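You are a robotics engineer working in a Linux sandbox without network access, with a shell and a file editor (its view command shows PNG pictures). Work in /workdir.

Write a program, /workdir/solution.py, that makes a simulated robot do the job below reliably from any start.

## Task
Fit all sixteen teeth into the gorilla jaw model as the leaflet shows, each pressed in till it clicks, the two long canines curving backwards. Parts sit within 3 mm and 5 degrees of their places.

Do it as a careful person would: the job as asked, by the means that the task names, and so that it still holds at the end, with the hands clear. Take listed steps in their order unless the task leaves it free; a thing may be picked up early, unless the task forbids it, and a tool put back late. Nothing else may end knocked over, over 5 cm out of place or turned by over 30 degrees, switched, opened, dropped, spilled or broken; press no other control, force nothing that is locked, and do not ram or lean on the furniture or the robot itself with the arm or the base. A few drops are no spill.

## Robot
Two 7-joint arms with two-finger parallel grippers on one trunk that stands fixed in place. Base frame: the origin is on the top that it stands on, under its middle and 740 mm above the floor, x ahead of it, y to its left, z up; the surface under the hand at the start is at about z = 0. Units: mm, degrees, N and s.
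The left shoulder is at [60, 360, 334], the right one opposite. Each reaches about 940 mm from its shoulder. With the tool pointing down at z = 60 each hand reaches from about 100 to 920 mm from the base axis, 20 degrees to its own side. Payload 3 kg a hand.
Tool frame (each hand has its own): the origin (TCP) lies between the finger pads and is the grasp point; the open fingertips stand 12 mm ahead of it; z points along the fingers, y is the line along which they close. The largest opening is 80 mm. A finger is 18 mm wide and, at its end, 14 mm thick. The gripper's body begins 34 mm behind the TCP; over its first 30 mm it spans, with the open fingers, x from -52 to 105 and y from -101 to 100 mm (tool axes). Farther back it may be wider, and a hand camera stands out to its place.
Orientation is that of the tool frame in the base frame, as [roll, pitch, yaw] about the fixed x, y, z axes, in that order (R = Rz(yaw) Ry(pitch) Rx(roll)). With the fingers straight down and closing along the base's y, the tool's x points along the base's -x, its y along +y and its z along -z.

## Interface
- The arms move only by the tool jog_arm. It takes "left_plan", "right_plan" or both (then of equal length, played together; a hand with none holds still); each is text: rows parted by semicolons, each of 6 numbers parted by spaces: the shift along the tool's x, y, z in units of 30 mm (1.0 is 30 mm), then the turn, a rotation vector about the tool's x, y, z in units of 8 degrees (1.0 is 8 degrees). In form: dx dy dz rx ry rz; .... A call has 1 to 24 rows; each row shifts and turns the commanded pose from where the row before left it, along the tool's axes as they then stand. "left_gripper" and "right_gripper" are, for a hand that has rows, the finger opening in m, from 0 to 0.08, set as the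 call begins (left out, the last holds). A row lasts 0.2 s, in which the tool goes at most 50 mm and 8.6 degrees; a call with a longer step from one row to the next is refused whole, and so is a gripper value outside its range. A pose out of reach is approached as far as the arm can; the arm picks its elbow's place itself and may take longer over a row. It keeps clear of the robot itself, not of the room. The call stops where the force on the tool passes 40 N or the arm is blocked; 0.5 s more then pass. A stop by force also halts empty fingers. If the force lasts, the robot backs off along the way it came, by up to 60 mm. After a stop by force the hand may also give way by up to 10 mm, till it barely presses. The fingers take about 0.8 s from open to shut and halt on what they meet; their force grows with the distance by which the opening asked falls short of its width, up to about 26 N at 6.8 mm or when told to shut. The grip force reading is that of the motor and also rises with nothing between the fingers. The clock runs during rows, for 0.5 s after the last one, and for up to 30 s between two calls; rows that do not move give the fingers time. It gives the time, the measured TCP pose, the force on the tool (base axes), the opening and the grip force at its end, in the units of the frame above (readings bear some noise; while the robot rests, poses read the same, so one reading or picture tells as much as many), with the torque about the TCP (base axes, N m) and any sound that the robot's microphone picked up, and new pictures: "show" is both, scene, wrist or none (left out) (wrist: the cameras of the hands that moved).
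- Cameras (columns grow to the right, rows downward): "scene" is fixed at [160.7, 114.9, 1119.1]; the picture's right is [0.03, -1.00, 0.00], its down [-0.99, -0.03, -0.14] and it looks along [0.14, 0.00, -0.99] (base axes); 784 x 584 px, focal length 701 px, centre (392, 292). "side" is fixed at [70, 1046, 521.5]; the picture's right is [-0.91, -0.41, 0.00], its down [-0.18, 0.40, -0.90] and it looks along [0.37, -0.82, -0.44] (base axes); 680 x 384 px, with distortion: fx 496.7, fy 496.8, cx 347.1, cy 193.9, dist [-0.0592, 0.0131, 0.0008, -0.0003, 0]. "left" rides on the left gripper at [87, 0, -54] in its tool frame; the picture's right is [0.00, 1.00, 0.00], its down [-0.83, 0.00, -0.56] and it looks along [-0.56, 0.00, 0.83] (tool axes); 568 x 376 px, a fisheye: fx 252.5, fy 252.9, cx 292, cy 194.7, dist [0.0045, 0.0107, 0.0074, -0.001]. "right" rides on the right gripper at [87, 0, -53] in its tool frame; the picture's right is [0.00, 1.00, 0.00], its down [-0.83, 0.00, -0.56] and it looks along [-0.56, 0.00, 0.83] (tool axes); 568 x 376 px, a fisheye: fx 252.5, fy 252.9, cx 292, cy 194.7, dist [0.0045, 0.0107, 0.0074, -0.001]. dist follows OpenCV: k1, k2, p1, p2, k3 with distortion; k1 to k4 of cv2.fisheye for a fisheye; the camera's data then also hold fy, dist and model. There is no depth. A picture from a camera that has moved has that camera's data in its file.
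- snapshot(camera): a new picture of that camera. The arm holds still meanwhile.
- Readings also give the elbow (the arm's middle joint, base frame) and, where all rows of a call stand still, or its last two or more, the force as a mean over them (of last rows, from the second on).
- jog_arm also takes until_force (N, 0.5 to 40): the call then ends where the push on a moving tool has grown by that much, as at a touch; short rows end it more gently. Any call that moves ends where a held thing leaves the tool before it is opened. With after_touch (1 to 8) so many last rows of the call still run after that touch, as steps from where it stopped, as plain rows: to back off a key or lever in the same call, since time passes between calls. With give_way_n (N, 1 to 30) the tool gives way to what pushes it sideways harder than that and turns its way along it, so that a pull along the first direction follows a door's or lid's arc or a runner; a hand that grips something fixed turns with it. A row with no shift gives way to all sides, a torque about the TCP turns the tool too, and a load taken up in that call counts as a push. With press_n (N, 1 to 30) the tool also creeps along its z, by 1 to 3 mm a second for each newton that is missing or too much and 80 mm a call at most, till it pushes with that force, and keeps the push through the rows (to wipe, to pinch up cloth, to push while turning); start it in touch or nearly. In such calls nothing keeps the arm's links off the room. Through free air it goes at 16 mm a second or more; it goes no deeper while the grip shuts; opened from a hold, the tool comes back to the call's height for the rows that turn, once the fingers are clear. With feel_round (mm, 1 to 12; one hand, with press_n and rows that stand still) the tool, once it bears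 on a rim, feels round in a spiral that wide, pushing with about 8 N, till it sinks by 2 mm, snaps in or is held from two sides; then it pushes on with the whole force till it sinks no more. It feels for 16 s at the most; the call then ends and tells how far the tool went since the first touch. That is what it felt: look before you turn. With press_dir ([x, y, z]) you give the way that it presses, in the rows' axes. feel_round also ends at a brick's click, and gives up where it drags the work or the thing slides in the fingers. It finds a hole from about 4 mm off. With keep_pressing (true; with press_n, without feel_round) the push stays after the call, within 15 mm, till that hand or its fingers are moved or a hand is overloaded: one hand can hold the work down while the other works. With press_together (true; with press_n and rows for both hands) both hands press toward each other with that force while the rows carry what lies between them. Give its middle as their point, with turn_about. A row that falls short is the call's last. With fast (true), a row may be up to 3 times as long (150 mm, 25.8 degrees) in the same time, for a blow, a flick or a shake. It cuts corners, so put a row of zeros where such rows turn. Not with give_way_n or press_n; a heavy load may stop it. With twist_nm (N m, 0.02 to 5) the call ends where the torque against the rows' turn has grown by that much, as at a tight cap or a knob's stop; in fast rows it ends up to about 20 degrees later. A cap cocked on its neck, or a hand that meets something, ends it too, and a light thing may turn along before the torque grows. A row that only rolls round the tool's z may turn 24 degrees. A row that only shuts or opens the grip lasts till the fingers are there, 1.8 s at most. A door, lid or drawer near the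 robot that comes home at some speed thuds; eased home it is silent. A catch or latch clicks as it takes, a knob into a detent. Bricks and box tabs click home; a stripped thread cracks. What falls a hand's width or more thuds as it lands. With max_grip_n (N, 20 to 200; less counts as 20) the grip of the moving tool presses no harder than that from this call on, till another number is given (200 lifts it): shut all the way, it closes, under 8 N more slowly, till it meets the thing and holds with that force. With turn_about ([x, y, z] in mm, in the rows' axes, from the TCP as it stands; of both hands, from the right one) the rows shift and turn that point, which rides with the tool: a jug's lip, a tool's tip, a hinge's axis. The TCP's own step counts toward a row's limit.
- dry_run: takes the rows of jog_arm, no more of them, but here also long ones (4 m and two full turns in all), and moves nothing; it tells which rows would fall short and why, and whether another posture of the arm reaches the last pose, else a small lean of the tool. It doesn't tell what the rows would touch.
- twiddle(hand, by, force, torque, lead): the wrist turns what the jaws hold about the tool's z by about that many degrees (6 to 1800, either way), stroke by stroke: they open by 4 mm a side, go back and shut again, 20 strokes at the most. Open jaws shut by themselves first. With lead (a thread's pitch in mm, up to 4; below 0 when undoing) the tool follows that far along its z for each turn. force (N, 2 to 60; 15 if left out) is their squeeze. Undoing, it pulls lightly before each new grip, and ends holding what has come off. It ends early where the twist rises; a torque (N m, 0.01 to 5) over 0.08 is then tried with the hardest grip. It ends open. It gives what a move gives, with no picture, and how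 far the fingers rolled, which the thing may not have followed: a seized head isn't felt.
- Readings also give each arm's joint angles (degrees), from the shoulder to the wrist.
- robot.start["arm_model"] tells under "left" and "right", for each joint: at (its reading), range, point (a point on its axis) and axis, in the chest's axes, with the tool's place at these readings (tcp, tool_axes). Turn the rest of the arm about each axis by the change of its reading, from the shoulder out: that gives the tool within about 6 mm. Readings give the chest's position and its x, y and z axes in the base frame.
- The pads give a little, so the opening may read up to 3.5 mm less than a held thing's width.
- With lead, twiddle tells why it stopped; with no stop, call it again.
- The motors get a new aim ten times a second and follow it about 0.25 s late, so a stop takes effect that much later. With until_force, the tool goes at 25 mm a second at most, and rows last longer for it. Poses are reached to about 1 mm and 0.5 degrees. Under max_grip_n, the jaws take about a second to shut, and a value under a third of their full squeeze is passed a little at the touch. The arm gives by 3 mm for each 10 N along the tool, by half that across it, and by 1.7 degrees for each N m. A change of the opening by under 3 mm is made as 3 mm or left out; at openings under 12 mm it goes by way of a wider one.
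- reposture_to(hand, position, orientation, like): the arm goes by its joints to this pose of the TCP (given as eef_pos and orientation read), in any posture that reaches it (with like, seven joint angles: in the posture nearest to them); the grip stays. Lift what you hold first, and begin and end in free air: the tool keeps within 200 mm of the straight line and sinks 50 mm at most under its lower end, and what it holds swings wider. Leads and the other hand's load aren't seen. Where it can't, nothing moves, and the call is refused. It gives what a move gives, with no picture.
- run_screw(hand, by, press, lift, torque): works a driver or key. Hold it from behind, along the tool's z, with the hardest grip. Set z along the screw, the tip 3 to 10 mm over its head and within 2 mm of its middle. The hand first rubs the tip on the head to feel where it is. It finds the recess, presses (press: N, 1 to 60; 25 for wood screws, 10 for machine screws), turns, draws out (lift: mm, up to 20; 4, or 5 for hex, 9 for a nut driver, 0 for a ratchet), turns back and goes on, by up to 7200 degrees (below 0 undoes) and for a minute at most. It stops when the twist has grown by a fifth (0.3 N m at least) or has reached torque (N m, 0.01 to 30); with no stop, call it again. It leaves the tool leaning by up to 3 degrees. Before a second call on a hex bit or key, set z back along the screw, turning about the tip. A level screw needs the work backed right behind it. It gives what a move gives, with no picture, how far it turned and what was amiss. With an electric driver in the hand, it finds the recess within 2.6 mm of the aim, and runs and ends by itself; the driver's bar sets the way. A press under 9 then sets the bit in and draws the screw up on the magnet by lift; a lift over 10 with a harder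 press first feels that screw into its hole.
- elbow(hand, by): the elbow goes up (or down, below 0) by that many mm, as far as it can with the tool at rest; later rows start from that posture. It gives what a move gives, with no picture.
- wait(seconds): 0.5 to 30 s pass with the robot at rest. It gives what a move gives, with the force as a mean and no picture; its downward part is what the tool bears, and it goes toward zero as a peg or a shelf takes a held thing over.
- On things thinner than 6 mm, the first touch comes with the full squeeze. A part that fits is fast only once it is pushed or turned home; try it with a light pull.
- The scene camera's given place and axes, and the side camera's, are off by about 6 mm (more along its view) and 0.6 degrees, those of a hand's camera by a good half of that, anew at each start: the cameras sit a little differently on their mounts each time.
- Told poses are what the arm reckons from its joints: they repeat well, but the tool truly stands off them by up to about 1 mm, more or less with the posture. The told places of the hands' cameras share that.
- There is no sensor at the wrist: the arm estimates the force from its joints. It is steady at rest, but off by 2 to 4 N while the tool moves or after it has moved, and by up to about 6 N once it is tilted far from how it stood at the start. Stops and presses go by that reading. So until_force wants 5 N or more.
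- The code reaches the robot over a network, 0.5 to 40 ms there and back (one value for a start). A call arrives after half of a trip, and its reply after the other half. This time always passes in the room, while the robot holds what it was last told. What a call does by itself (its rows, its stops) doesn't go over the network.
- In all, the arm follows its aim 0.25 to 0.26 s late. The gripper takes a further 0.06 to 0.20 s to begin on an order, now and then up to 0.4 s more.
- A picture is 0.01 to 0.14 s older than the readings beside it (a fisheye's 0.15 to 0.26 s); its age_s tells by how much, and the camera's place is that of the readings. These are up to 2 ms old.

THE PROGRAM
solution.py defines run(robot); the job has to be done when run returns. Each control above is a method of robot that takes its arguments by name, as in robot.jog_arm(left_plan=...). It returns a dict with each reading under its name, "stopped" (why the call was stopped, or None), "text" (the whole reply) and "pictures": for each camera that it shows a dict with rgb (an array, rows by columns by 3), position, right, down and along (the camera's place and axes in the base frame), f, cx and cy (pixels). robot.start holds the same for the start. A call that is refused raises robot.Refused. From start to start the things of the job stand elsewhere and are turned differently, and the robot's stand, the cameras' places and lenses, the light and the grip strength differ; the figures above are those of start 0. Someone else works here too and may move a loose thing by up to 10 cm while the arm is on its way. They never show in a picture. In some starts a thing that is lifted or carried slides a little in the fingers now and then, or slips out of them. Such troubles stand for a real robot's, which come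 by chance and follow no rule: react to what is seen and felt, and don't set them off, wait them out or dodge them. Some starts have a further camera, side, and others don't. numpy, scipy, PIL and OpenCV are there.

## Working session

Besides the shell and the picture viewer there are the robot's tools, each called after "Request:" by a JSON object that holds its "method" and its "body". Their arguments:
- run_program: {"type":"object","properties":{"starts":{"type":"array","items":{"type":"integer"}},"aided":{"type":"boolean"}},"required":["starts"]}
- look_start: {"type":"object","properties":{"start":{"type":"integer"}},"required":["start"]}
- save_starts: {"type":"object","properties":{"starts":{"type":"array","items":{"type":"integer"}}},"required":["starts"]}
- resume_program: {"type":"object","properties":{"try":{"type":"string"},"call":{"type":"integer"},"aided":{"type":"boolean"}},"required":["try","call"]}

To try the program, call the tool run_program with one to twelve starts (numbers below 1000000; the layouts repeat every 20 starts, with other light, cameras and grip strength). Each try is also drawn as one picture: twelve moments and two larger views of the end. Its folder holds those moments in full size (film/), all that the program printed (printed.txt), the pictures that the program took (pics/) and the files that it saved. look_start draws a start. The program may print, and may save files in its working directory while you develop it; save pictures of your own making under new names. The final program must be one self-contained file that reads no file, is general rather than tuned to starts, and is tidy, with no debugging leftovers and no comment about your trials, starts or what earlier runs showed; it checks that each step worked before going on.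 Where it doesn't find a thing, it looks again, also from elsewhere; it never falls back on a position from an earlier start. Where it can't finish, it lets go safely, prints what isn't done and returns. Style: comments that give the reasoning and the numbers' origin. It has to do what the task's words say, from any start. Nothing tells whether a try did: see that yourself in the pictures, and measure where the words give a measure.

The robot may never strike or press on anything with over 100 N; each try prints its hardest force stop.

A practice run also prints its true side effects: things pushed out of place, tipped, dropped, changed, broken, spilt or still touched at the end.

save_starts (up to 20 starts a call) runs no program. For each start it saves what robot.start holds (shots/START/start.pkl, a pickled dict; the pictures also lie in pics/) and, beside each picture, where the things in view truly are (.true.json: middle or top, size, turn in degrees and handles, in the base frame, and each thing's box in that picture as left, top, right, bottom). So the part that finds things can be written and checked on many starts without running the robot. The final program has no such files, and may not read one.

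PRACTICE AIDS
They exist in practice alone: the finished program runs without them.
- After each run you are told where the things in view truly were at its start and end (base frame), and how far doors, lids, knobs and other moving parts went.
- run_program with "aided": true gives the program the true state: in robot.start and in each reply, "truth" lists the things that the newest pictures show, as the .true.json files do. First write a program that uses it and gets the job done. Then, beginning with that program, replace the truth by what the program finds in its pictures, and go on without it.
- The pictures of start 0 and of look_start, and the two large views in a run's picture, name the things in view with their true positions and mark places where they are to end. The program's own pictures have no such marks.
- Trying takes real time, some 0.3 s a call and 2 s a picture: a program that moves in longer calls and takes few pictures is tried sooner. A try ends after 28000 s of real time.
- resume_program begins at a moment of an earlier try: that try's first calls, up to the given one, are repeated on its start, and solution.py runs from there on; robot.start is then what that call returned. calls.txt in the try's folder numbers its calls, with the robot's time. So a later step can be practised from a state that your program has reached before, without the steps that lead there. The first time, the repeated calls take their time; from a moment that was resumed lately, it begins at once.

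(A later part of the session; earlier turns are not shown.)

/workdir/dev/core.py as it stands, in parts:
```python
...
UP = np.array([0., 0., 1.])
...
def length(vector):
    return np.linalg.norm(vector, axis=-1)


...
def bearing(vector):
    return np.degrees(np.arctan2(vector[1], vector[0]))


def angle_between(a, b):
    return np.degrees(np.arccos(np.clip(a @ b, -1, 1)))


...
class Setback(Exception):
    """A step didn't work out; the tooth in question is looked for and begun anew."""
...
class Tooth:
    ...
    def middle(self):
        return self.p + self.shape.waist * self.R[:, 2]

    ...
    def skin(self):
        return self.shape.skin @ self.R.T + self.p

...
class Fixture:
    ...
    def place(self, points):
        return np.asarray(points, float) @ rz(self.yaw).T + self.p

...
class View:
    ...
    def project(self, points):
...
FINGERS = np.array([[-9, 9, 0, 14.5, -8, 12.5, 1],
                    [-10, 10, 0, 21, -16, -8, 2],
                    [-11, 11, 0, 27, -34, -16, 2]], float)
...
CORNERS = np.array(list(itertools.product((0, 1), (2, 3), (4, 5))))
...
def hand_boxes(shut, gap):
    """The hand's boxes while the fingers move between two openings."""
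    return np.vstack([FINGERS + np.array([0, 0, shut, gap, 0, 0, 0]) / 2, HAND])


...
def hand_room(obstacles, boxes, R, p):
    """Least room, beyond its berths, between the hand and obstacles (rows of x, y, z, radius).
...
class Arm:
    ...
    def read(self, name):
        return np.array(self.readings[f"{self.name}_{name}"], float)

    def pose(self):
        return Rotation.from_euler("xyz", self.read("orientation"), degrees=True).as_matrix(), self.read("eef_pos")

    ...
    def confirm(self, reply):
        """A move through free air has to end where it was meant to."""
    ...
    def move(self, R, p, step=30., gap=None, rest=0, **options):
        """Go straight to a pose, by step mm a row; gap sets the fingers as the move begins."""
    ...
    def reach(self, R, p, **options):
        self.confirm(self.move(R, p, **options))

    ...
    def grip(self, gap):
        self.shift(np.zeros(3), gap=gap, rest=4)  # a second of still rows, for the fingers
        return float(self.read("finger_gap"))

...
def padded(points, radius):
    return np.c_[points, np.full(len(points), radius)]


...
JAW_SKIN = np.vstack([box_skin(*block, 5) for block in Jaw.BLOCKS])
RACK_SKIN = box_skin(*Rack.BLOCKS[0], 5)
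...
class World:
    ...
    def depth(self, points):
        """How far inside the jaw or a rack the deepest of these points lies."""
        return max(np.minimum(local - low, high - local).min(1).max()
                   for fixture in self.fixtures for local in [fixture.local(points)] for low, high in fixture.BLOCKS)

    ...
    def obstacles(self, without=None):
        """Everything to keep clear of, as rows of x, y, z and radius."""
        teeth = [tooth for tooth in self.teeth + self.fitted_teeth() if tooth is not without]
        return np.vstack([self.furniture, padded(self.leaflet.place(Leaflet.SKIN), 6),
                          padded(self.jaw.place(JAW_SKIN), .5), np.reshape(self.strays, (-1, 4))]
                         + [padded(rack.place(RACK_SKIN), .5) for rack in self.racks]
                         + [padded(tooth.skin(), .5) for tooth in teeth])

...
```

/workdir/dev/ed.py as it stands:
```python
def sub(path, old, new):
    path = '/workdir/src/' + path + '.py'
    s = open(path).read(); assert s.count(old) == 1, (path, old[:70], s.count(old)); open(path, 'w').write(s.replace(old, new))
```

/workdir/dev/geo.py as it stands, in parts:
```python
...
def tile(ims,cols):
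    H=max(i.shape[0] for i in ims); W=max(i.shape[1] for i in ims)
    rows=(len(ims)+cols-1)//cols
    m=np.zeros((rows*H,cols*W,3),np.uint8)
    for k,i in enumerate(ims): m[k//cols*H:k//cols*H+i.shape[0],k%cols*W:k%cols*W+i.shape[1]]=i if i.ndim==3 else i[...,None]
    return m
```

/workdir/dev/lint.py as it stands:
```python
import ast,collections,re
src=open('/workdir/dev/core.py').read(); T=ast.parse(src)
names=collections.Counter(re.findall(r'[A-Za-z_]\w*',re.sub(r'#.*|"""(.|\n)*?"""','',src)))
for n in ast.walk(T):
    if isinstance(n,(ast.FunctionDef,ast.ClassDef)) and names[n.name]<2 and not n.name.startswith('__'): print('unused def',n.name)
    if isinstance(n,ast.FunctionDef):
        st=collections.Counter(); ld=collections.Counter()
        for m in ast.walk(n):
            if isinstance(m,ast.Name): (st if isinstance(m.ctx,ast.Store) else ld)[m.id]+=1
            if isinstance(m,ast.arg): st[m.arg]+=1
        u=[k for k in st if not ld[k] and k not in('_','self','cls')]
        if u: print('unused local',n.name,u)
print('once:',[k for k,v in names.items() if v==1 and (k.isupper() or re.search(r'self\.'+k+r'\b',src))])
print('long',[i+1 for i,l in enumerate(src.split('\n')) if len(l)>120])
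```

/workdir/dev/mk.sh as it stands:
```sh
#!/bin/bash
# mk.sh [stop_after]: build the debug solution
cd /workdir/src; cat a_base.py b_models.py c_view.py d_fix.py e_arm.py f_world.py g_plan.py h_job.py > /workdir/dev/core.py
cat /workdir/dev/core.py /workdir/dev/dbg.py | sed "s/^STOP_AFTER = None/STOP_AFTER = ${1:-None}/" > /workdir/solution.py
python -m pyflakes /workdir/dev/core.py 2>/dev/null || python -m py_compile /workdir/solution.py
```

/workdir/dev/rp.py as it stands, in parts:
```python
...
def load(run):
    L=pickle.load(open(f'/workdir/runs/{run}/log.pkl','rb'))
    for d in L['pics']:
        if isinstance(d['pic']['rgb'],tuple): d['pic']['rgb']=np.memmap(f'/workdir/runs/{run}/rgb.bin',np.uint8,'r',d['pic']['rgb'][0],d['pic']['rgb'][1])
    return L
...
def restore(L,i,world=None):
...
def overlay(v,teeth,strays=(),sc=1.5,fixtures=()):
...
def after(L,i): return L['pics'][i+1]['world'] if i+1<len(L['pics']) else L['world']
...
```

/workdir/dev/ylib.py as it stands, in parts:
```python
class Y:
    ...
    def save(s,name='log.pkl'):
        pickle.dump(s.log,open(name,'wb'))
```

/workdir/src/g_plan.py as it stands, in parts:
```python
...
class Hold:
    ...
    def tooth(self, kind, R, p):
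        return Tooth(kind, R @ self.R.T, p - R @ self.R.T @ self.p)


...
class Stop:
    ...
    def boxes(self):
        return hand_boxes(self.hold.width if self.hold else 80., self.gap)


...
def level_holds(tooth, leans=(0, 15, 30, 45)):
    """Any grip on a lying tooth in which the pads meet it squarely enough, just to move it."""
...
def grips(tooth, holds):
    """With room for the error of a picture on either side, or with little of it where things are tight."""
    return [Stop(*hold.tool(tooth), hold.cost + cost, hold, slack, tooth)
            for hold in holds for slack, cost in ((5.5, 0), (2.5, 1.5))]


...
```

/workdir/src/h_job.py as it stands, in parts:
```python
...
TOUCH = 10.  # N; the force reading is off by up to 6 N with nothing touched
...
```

```bash
cd /workdir && cat > dev/t40.py <<'E'
exec(open('/workdir/dev/rp.py').read().split("if __name__")[0])
# picture with the fingers' boxes drawn where they were stopped
ims=[]
for a in sys.argv[1:]:
    run,i,x,y,z,gap=a.split(':'); L=load(run); i=int(i); job,arm,v=restore(L,i,after(L,i)); w=job.world; R=arm.pose()[0]; p=np.array([x,y,z],float); gap=float(gap)
    im=overlay(v,w.teeth,w.strays,1.4,w.fixtures); B=hand_boxes(gap,gap)
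    for s in (1,-1):
        C=B[0,CORNERS]*(1,s,1)@R.T+p; C=C[[1,3,7,5]]
        cv2.polylines(im,[np.int32((v.project(C)+.5)*1.4)],True,(255,0,0),1)
    ob=w.obstacles(); print(a,'lean %.0f'%angle_between(-R[:,2],UP),'R',R[:,0],R[:,1],'room',[round(float(hand_room(ob,B[k:k+1],R,p)+B[k,6]),1) for k in range(len(B))])
    for t in w.teeth:
        if length(t.middle-p)<120: print('   ',t.kind,t.middle,round(t.tilt),round(bearing(t.R[:,2])),round(t.trust,2),'room %.1f'%hand_room(padded(t.skin(),0),B*(1,1,1,1,1,1,0),R,p))
    for f in w.fixtures: print('   ',type(f).__name__,f.p,round(f.yaw,1),'room %.1f'%hand_room(padded(f.place(JAW_SKIN if f is w.jaw else RACK_SKIN),0),B*(1,1,1,1,1,1,0),R,p))
    ims.append(im)
geo.save('/workdir/v/o.png',geo.tile(ims,2))
E
python dev/t40.py 036_start55:84:352.1:430.1:35.9:50.9 036_start106:21:457.2:-37.3:24.3:36.9; grep -A14 "pic 83 left" runs/036_start55/log.txt | cut -c1-200 | head -8; sed -n 684,687p runs/036_start55/calls.txt | cut -c1-400
```

```text
036_start55:84:352.1:430.1:35.9:50.9 lean 30 R [ 0.9 -0.1  0.5] [-0.2 -1.  -0. ] room [-0.3, 20.2, 22.0, 23.0, 23.0, 24.0, 24.0, 24.0, 28.0, 30.0]
    incisor [356.7 432.    8.6] 94 91 0.62 room 12.0
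    Jaw [335.4  86.    0.2] 276.0 room 20.0
    Rack [407.1 349.4   0.3] 83.4 room 0.2
    Rack [ 408.  -169.6   -0.1] 95.2 room 20.0
036_start106:21:457.2:-37.3:24.3:36.9 lean 0 R [-0.9 -0.5  0. ] [-0.5  0.9 -0. ] room [1.8, 10.0, 14.6, 7.8, 23.0, 24.0, 24.0, 24.0, 28.0, 30.0]
    incisor [ 484.4 -139.1    7.6] 88 26 1.48 room 20.0
    incisor [525.5 -51.    7.5] 85 159 1.29 room 20.0
    incisor [380.8 -47.3   7.3] 86 -5 1.97 room 20.0
    canine [465.3 -33.7  11.8] 105 27 1.67 room 5.0
    Jaw [423.9  92.4   0.3] 269.9 room 2.3
    Rack [407.9 349.4  -0.2] 84.0 room 20.0
    Rack [ 407.6 -168.8    0.2] 94.8 room 10.5
   [675] pic 83 left
  refresh Rack True [-0.5 -0.   0.1] -0.03
   [678] jog_arm left p=[352.2 430.3  36. ] F=[-3.2  0.3  2. ] gap=50.9 heard=None stop=stopped in row 2 (left hand): the force on the tool changed by as much as was asked; the commanded pose now lies
  SHORT 678 left aim [352.2 430.3  36. ] is [352.2 430.3  36. ] turn [0. 0. 0.] q [ 11.7  11.4 -22.5 162.9 149.   26.   14. ] | time_s: 1238.5 left_eef_pos: [352.2, 430.3, 36.0] left_orientation: [-17
!! SETBACK advance the left arm didn't get to its aim
PRINT Beginning anew: the left arm didn't get to its aim.
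== shift incisor mid=[356.3 432.    8.7] tilt=95 head=91 floor=0.0 trust=0.62 fail=3 t=1238 cpu=237 MB=304
   [683] pic 84 left
684 1267.6 s jog_arm
685 1268.3 s jog_arm
686 1270.4 s jog_arm
687 1291.0 s jog_arm
```

View /workdir/v/o.png

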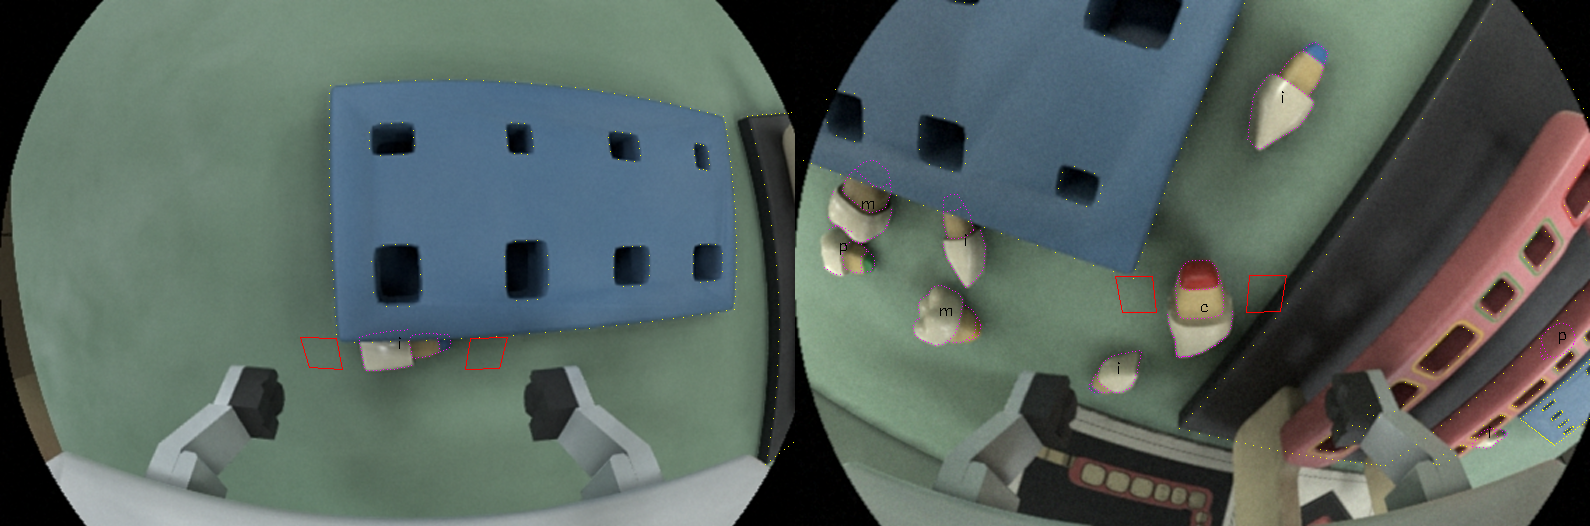

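```bash
cd /workdir && cat > /tmp/e.py <<'E'
import sys; sys.path.insert(0,'/workdir/dev')
from ed import sub
sub('g_plan', '''        return hand_boxes(self.hold.width if self.hold else 80., self.gap)
''', '''        return hand_boxes(self.hold.width if self.hold else 80., self.gap)

    def tips(self):
        corners = self.boxes()[0, CORNERS]
        return np.vstack([corners, corners * (1, -1, 1)]) @ self.R.T + self.p
''')
sub('g_plan', '''        self.strokes = []  # the stops from which teeth have been dragged
''', '''        self.strokes = []  # the stops from which teeth have been dragged
        self.barred = []  # grips on the way down to which the hand met something
''')
sub('g_plan', '''    def reachable(self, stops, arms, without=None):
        """The cheaper stops, once for each arm that can come down on them, with the cost of that added."""
        obstacles, result = self.world.obstacles(without), []
        rooms = [hand_room(obstacles, stop.boxes(), stop.R, stop.p) for stop in stops]
''', '''    def room(self, stop, obstacles):
        room = hand_room(obstacles, stop.boxes(), stop.R, stop.p)
        if any(length(stop.p - old.p) < 4 and abs(stop.R - old.R).max() < .1 for old in self.barred):
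            return -np.inf
        # A fingertip's corner fits between the points that stand for a fixture.
        return min(room, -self.world.depth(stop.tips()) - FINGERS[0, 6]) if abs(room) < 5 else room

    def reachable(self, stops, arms, without=None):
        """The cheaper stops, once for each arm that can come down on them, with the cost of that added."""
        obstacles, result = self.world.obstacles(without), []
        rooms = [self.room(stop, obstacles) for stop in stops]
''')
sub('h_job', '''        arm.reach(stop.R, stop.p, until_force=TOUCH)
        width = arm.grip(0)
''', '''        reply = arm.move(stop.R, stop.p, until_force=TOUCH)
        if reply["stopped"]:
            self.planner.barred.append(stop)
            raise Setback(f"the hand met something on its way down to the {tooth.kind}")
        arm.confirm(reply)
        width = arm.grip(0)
''')
E
python /tmp/e.py && bash dev/mk.sh && python dev/lint.py
cat > dev/t41.py <<'E'
exec(open('/workdir/dev/rp.py').read().split("if __name__")[0])
for a in sys.argv[1:]:
    run,i,x,y=a.split(':'); L=load(run); i=int(i); job,arm,v=restore(L,i,after(L,i)); w=job.world; P=job.planner; t=min(w.teeth,key=lambda t:length(t.middle[:2]-(float(x),float(y))))
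    ob=w.obstacles(t); S=grips(t,level_holds(t)); r=np.array([hand_room(ob,s.boxes(),s.R,s.p) for s in S]); r2=np.array([P.room(s,ob) for s in S])
    print(a,[(round(r[k],1),round(r2[k],1)) for k in np.argsort(-r)[:6]])
E
python dev/t41.py 036_start55:84:357:432 036_start106:21:465:-34; python dev/rp.py 036_start106 95,96,97,101 2 1.25; grep -A12 "pic 95 left" runs/036_start106/log.txt | cut -c1-160
```

```text
once: ['INTER_LINEAR', 'MORPH_OPEN', 'DIST_L2', 'TM_CCORR']
long []
036_start55:84:357:432 [(np.float64(0.3), np.float64(0.2)), (np.float64(-0.2), np.float64(-0.2)), (np.float64(-0.9), np.float64(-0.9)), (np.float64(-0.9), np.float64(-0.9)), (np.float64(-0.9), np.float64(-0.9)), (np.float64(-0.9), np.float64(-0.9))]
036_start106:21:465:-34 [(np.float64(0.7), np.float64(0.7)), (np.float64(0.7), np.float64(0.7)), (np.float64(0.6), np.float64(0.2)), (np.float64(-0.4), np.float64(-0.6)), (np.float64(-0.4), np.float64(-0.6)), (np.float64(-1.1), np.float64(-1.1))]
   [836] pic 95 left
== shift canine mid=[515.9 -82.   11.9] tilt=98 head=56 floor=0.0 trust=0.95 fail=1 t=1625 cpu=370 MB=344
   [842] pic 96 right
!! SETBACK advance the canine isn't where it was
PRINT Beginning anew: the canine isn't where it was.
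   [846] pic 97 right
== shift canine mid=[516.  -81.8  11.9] tilt=97 head=56 floor=0.0 trust=0.93 fail=2 t=1656 cpu=388 MB=344
   [849] pic 98 right
!! SETBACK advance the canine isn't where it was
PRINT Beginning anew: the canine isn't where it was.
   [853] pic 99 right
== shift canine mid=[515.9 -82.   12. ] tilt=97 head=56 floor=0.0 trust=0.96 fail=3 t=1681 cpu=405 MB=344
   [856] pic 100 right
```

View /workdir/v/o.png

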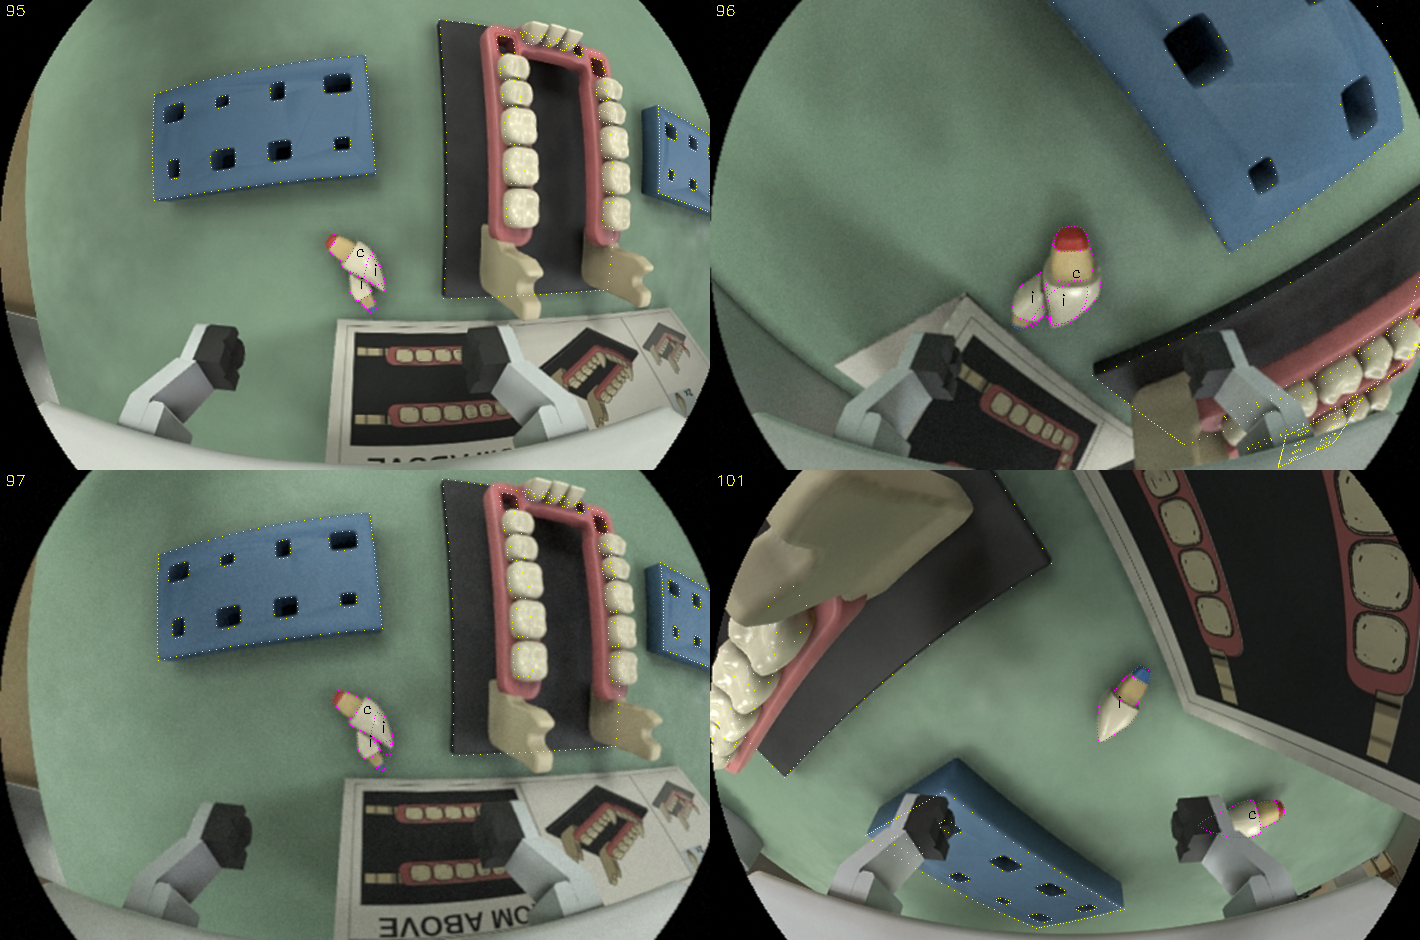

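```bash
cd /workdir && ls && wc -l src/*.py && python dev/lint.py && cat dev/mk.sh && grep -n "FIRST\|UPSIDE\|DRAGS\|SHOVE" solution.py | head
```

```text
__pycache__
dev
pics
runs
shots
solution.py
src
start0
v
    84 src/a_base.py
   163 src/b_models.py
   378 src/c_view.py
   157 src/d_fix.py
   242 src/e_arm.py
   139 src/f_world.py
   424 src/g_plan.py
   488 src/h_job.py
  2075 total
once: ['INTER_LINEAR', 'MORPH_OPEN', 'DIST_L2', 'TM_CCORR']
long []
#!/bin/bash
# mk.sh [stop_after]: build the debug solution
cd /workdir/src; cat a_base.py b_models.py c_view.py d_fix.py e_arm.py f_world.py g_plan.py h_job.py > /workdir/dev/core.py
cat /workdir/dev/core.py /workdir/dev/dbg.py | sed "s/^STOP_AFTER = None/STOP_AFTER = ${1:-None}/" > /workdir/solution.py
python -m pyflakes /workdir/dev/core.py 2>/dev/null || python -m py_compile /workdir/solution.py
2082:FIRST = None
2083:UPSIDE = 0
2084:DRAGS = 0
2085:SHOVE = 0
2171:        if FIRST:
2173:            for kind, xy, n in FIRST:
2180:        if DRAGS:
2182:            for n, t0 in enumerate(list(w.teeth) * DRAGS):
2186:                if SHOVE: plan = lambda seen: [s for s in P.drags(seen) if not s.press and abs(unit(s.way) @ unit(s.R[:, 0] * (1, 1, 0))) < .75]
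2194:        if UPSIDE:
```

```bash
cd /workdir && cat src/f_world.py
```

```text
# ---------------------------------------------------------------- what is where

def padded(points, radius):
    return np.c_[points, np.full(len(points), radius)]


def post(x, y, radius, height):
    return padded(grid([x], [y], np.arange(0, height, 25)), radius)


JAW_SKIN = np.vstack([box_skin(*block, 5) for block in Jaw.BLOCKS])
RACK_SKIN = box_skin(*Rack.BLOCKS[0], 5)
# The scene camera's round foot, the plate on that and the rod, which leans back; then the
# arms' bases, with the berth that the robot itself keeps round them (dry_run tells it).
FURNITURE = np.vstack([post(0, 0, 50, 60), padded(box_skin((-70, -27, 88), (70, 27, 108), 7), 2),
                       padded(np.linspace((10, 0, 100), (-90, 0, 900), 33), 25),
                       *(post(x, y, *size) for x, *size in ((60, 104, 175), (-20, 115, 25)) for y in (-360, 360))])
WALL = padded(grid([30, 80, 130], np.arange(-800, 801, 25), [20, 60, 100]), 30)  # along the far edge, from its face


class World:
    """What the pictures have shown so far."""

    def __init__(self, jaw, racks, leaflet):
        self.jaw, self.racks, self.leaflet = jaw, racks, leaflet
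        self.teeth = []    # loose ones, lying or standing
        self.strays = []   # x, y, z and radius of what may be a tooth but wasn't made out
        self.fitted = []   # sockets whose tooth has clicked
        self.span = [jaw.p[1], jaw.p[1]]  # from where to where in y the mat has been seen
        self.edge = leaflet.p[0] + Leaflet.DEPTH  # the wall is no nearer than the back of the leaflet's stand
        self.furniture, self.finder = np.vstack([FURNITURE, WALL + (self.edge, 0, 0, 0)]), Finder()

    def fitted_teeth(self):
        return [self.jaw.seated(socket) for socket in self.fitted]

    def open_sockets(self, kind):
        return [socket for socket in self.jaw.holes if socket.kind == kind and socket not in self.fitted]

    @property
    def fixtures(self):
        return [self.jaw, *self.racks]

    def widen(self, view):
        cells = grid(np.arange(-900, 901, 15), np.arange(200, 561, 15), [0])[:, [1, 0, 2]].reshape(-1, 25, 3)
        mat = (sample(view.shows["mat"], view.project(cells)) > .9) & view.frames(cells) & (view.sight(cells) > .4)
        seen = np.r_[self.span, cells[mat.sum(1) > 5, 0, 1]]
        self.span = [seen.min(), seen.max()]

    def on_table(self, points, margin=0.):
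        """On the mat and before the wall, but off the arms' bases and the camera's post."""
        x, y = points[..., 0], points[..., 1]
        return ((x > 70) & (x < self.edge + 30 - 2 * margin) & (y > self.span[0] + margin) & (y < self.span[1] - margin)
                & (np.hypot(x - 25, abs(y) - 360) > 130))

    def empty(self, fixture, without=None):
        """Its holes that have no tooth in or on them."""
        parts = np.vstack([padded(t.skin(), 12) for t in self.teeth if t is not without]
                          + [np.reshape(self.strays, (-1, 4))])
        return [hole for hole in fixture.holes if hole not in self.fitted and not (
            length(parts[:, :3] - fixture.place([hole.x, hole.y, fixture.TOP + 6])) < parts[:, 3]).any()]

    def solids(self):
        """What may hide a tooth or a rim, for blocked()."""
        crowns = [(t.R, t.p, np.array([[np.r_[-t.shape.half, 0], np.r_[t.shape.half, 17]]]))
                  for t in self.fitted_teeth()]
        return [(rz(f.yaw), f.p, f.BLOCKS) for f in self.fixtures] + crowns

    def pale_solids(self):
        """What looks like a loose tooth and isn't: the rami, the fitted teeth, the leaflet."""
        rami = (rz(self.jaw.yaw), self.jaw.p, Jaw.BLOCKS[4:] + [[-4], [4]])
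        board = (rz(self.leaflet.yaw) @ ry(30), self.leaflet.p, np.array([[[-12, -232, -30], [200, 232, 320]]]))
        return [rami, board] + [tooth.solid(2) for tooth in self.fitted_teeth()]

    def floors(self, view, pixel):
        """Heights of what a tooth at this pixel may lie on."""
        tops = {0.} if not any(f.covers(view.on_level(pixel, f.BLOCKS[0, 1, 2]), -25) for f in self.fixtures) else set()
        for fixture in self.fixtures:
            tops |= {high[2] for low, high in fixture.BLOCKS[:4]
                     if inside(fixture.local(view.on_level(pixel, high[2] + 12))[:2], low, high, 5)}
        return sorted(tops) or [0.]

    def standing(self, view, pixel):
        """Teeth that could stand in a hole at this pixel; any kind in a hole that wasn't read."""
        guesses = []
        for fixture in self.fixtures:
            holes = [hole for hole in fixture.holes if hole not in self.fitted]
            if fixture is not self.jaw:
                unread = {tuple(place) for place in Rack.PLACES} - {(hole.x, hole.y) for hole in holes}
                holes += [Hole(kind, x, y, yaw) for x, y in unread for kind in ORDER for yaw in (0, 90)]
            seen = fixture.local(view.on_level(pixel, fixture.TOP + 12))[:2]
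            guesses += [fixture.seated(hole, flip).moved(np.eye(3), proud * UP)
                        for hole in holes if length(seen - (hole.x, hole.y)) < 20
                        for flip in ((0, 180) if hole.kind == "canine" else (0,)) for proud in (0, 3, 7)]
        return guesses

    def depth(self, points):
        """How far inside the jaw or a rack the deepest of these points lies."""
        return max(np.minimum(local - low, high - local).min(1).max()
                   for fixture in self.fixtures for local in [fixture.local(points)] for low, high in fixture.BLOCKS)

    def has_room(self, tooth):
        """No tooth reaches into a fixture but by its root into a hole, and none floats beside one."""
        borne = any(high[2] == tooth.floor and inside(fixture.local(tooth.middle)[:2], low, high, 3)
                    for fixture in self.fixtures for low, high in fixture.BLOCKS)
        skin = tooth.skin()[(tooth.shape.skin[:, 2] > 0) | (tooth.tilt > 30)]
        return (borne or not tooth.floor) and self.depth(skin) <= 4

    def obstacles(self, without=None):
        """Everything to keep clear of, as rows of x, y, z and radius."""
        teeth = [tooth for tooth in self.teeth + self.fitted_teeth() if tooth is not without]
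        return np.vstack([self.furniture, padded(self.leaflet.place(Leaflet.SKIN), 6),
                          padded(self.jaw.place(JAW_SKIN), .5), np.reshape(self.strays, (-1, 4))]
                         + [padded(rack.place(RACK_SKIN), .5) for rack in self.racks]
                         + [padded(tooth.skin(), .5) for tooth in teeth])

    def take_in(self, view):
        """Bring the loose teeth up to date with a picture."""
        self.widen(view)
        solids, known = self.solids(), []
        for tooth in [t for t in self.teeth if view.frames(t.p, -30) and view.sight(t.p) > FAINT - .1]:
            plain, support = view.plain(tooth, solids), Sketch(view, tooth).support(view.evidence)[1]
            if plain > .8 and support < .15:  # it should show and doesn't: it has been moved
                self.teeth.remove(tooth)
            elif tooth.trust > .8 * view.sight(tooth.p) * plain ** 2 and (plain <= .8 or support > .45):
                known.append(tooth)  # this picture can't better it
        found, strays = self.finder.find(view, self, known)
        for tooth in found:
            same = [t for t in self.teeth if length(t.middle - tooth.middle) < 15 and t not in known]
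            if tooth.trust > .6 or all(tooth.trust > .8 * t.trust for t in same):
                tooth.failures = max([t.failures for t in same], default=0)
                self.teeth = [t for t in self.teeth if t not in same] + [tooth]
        self.strays = [s for s in self.strays if view.sight(s[:3]) < FAINT or not view.frames(s[:3], 30)
                       or blocked(view.p, s[None, :3], solids + view.hand)[0]] + strays
        self.strays = [s for s in self.strays if all(length(t.skin() - s[:3]).min() > 12 for t in self.teeth)]
        # A hole that a tooth hid from the start is of that tooth's kind.
        for rack, tooth in itertools.product(self.racks, [t for t in found if t.tilt < 30 and t.trust > .5]):
            x, y = place = Rack.PLACES[length(Rack.PLACES - rack.local(tooth.p)[:2]).argmin()]
            if length(place - rack.local(tooth.p)[:2]) < 5 and all((h.x, h.y) != (x, y) for h in rack.holes):
                rack.holes.append(Hole(tooth.kind, x, y, round((bearing(tooth.R[:, 0]) - rack.yaw) / 90) % 2 * 90))
```

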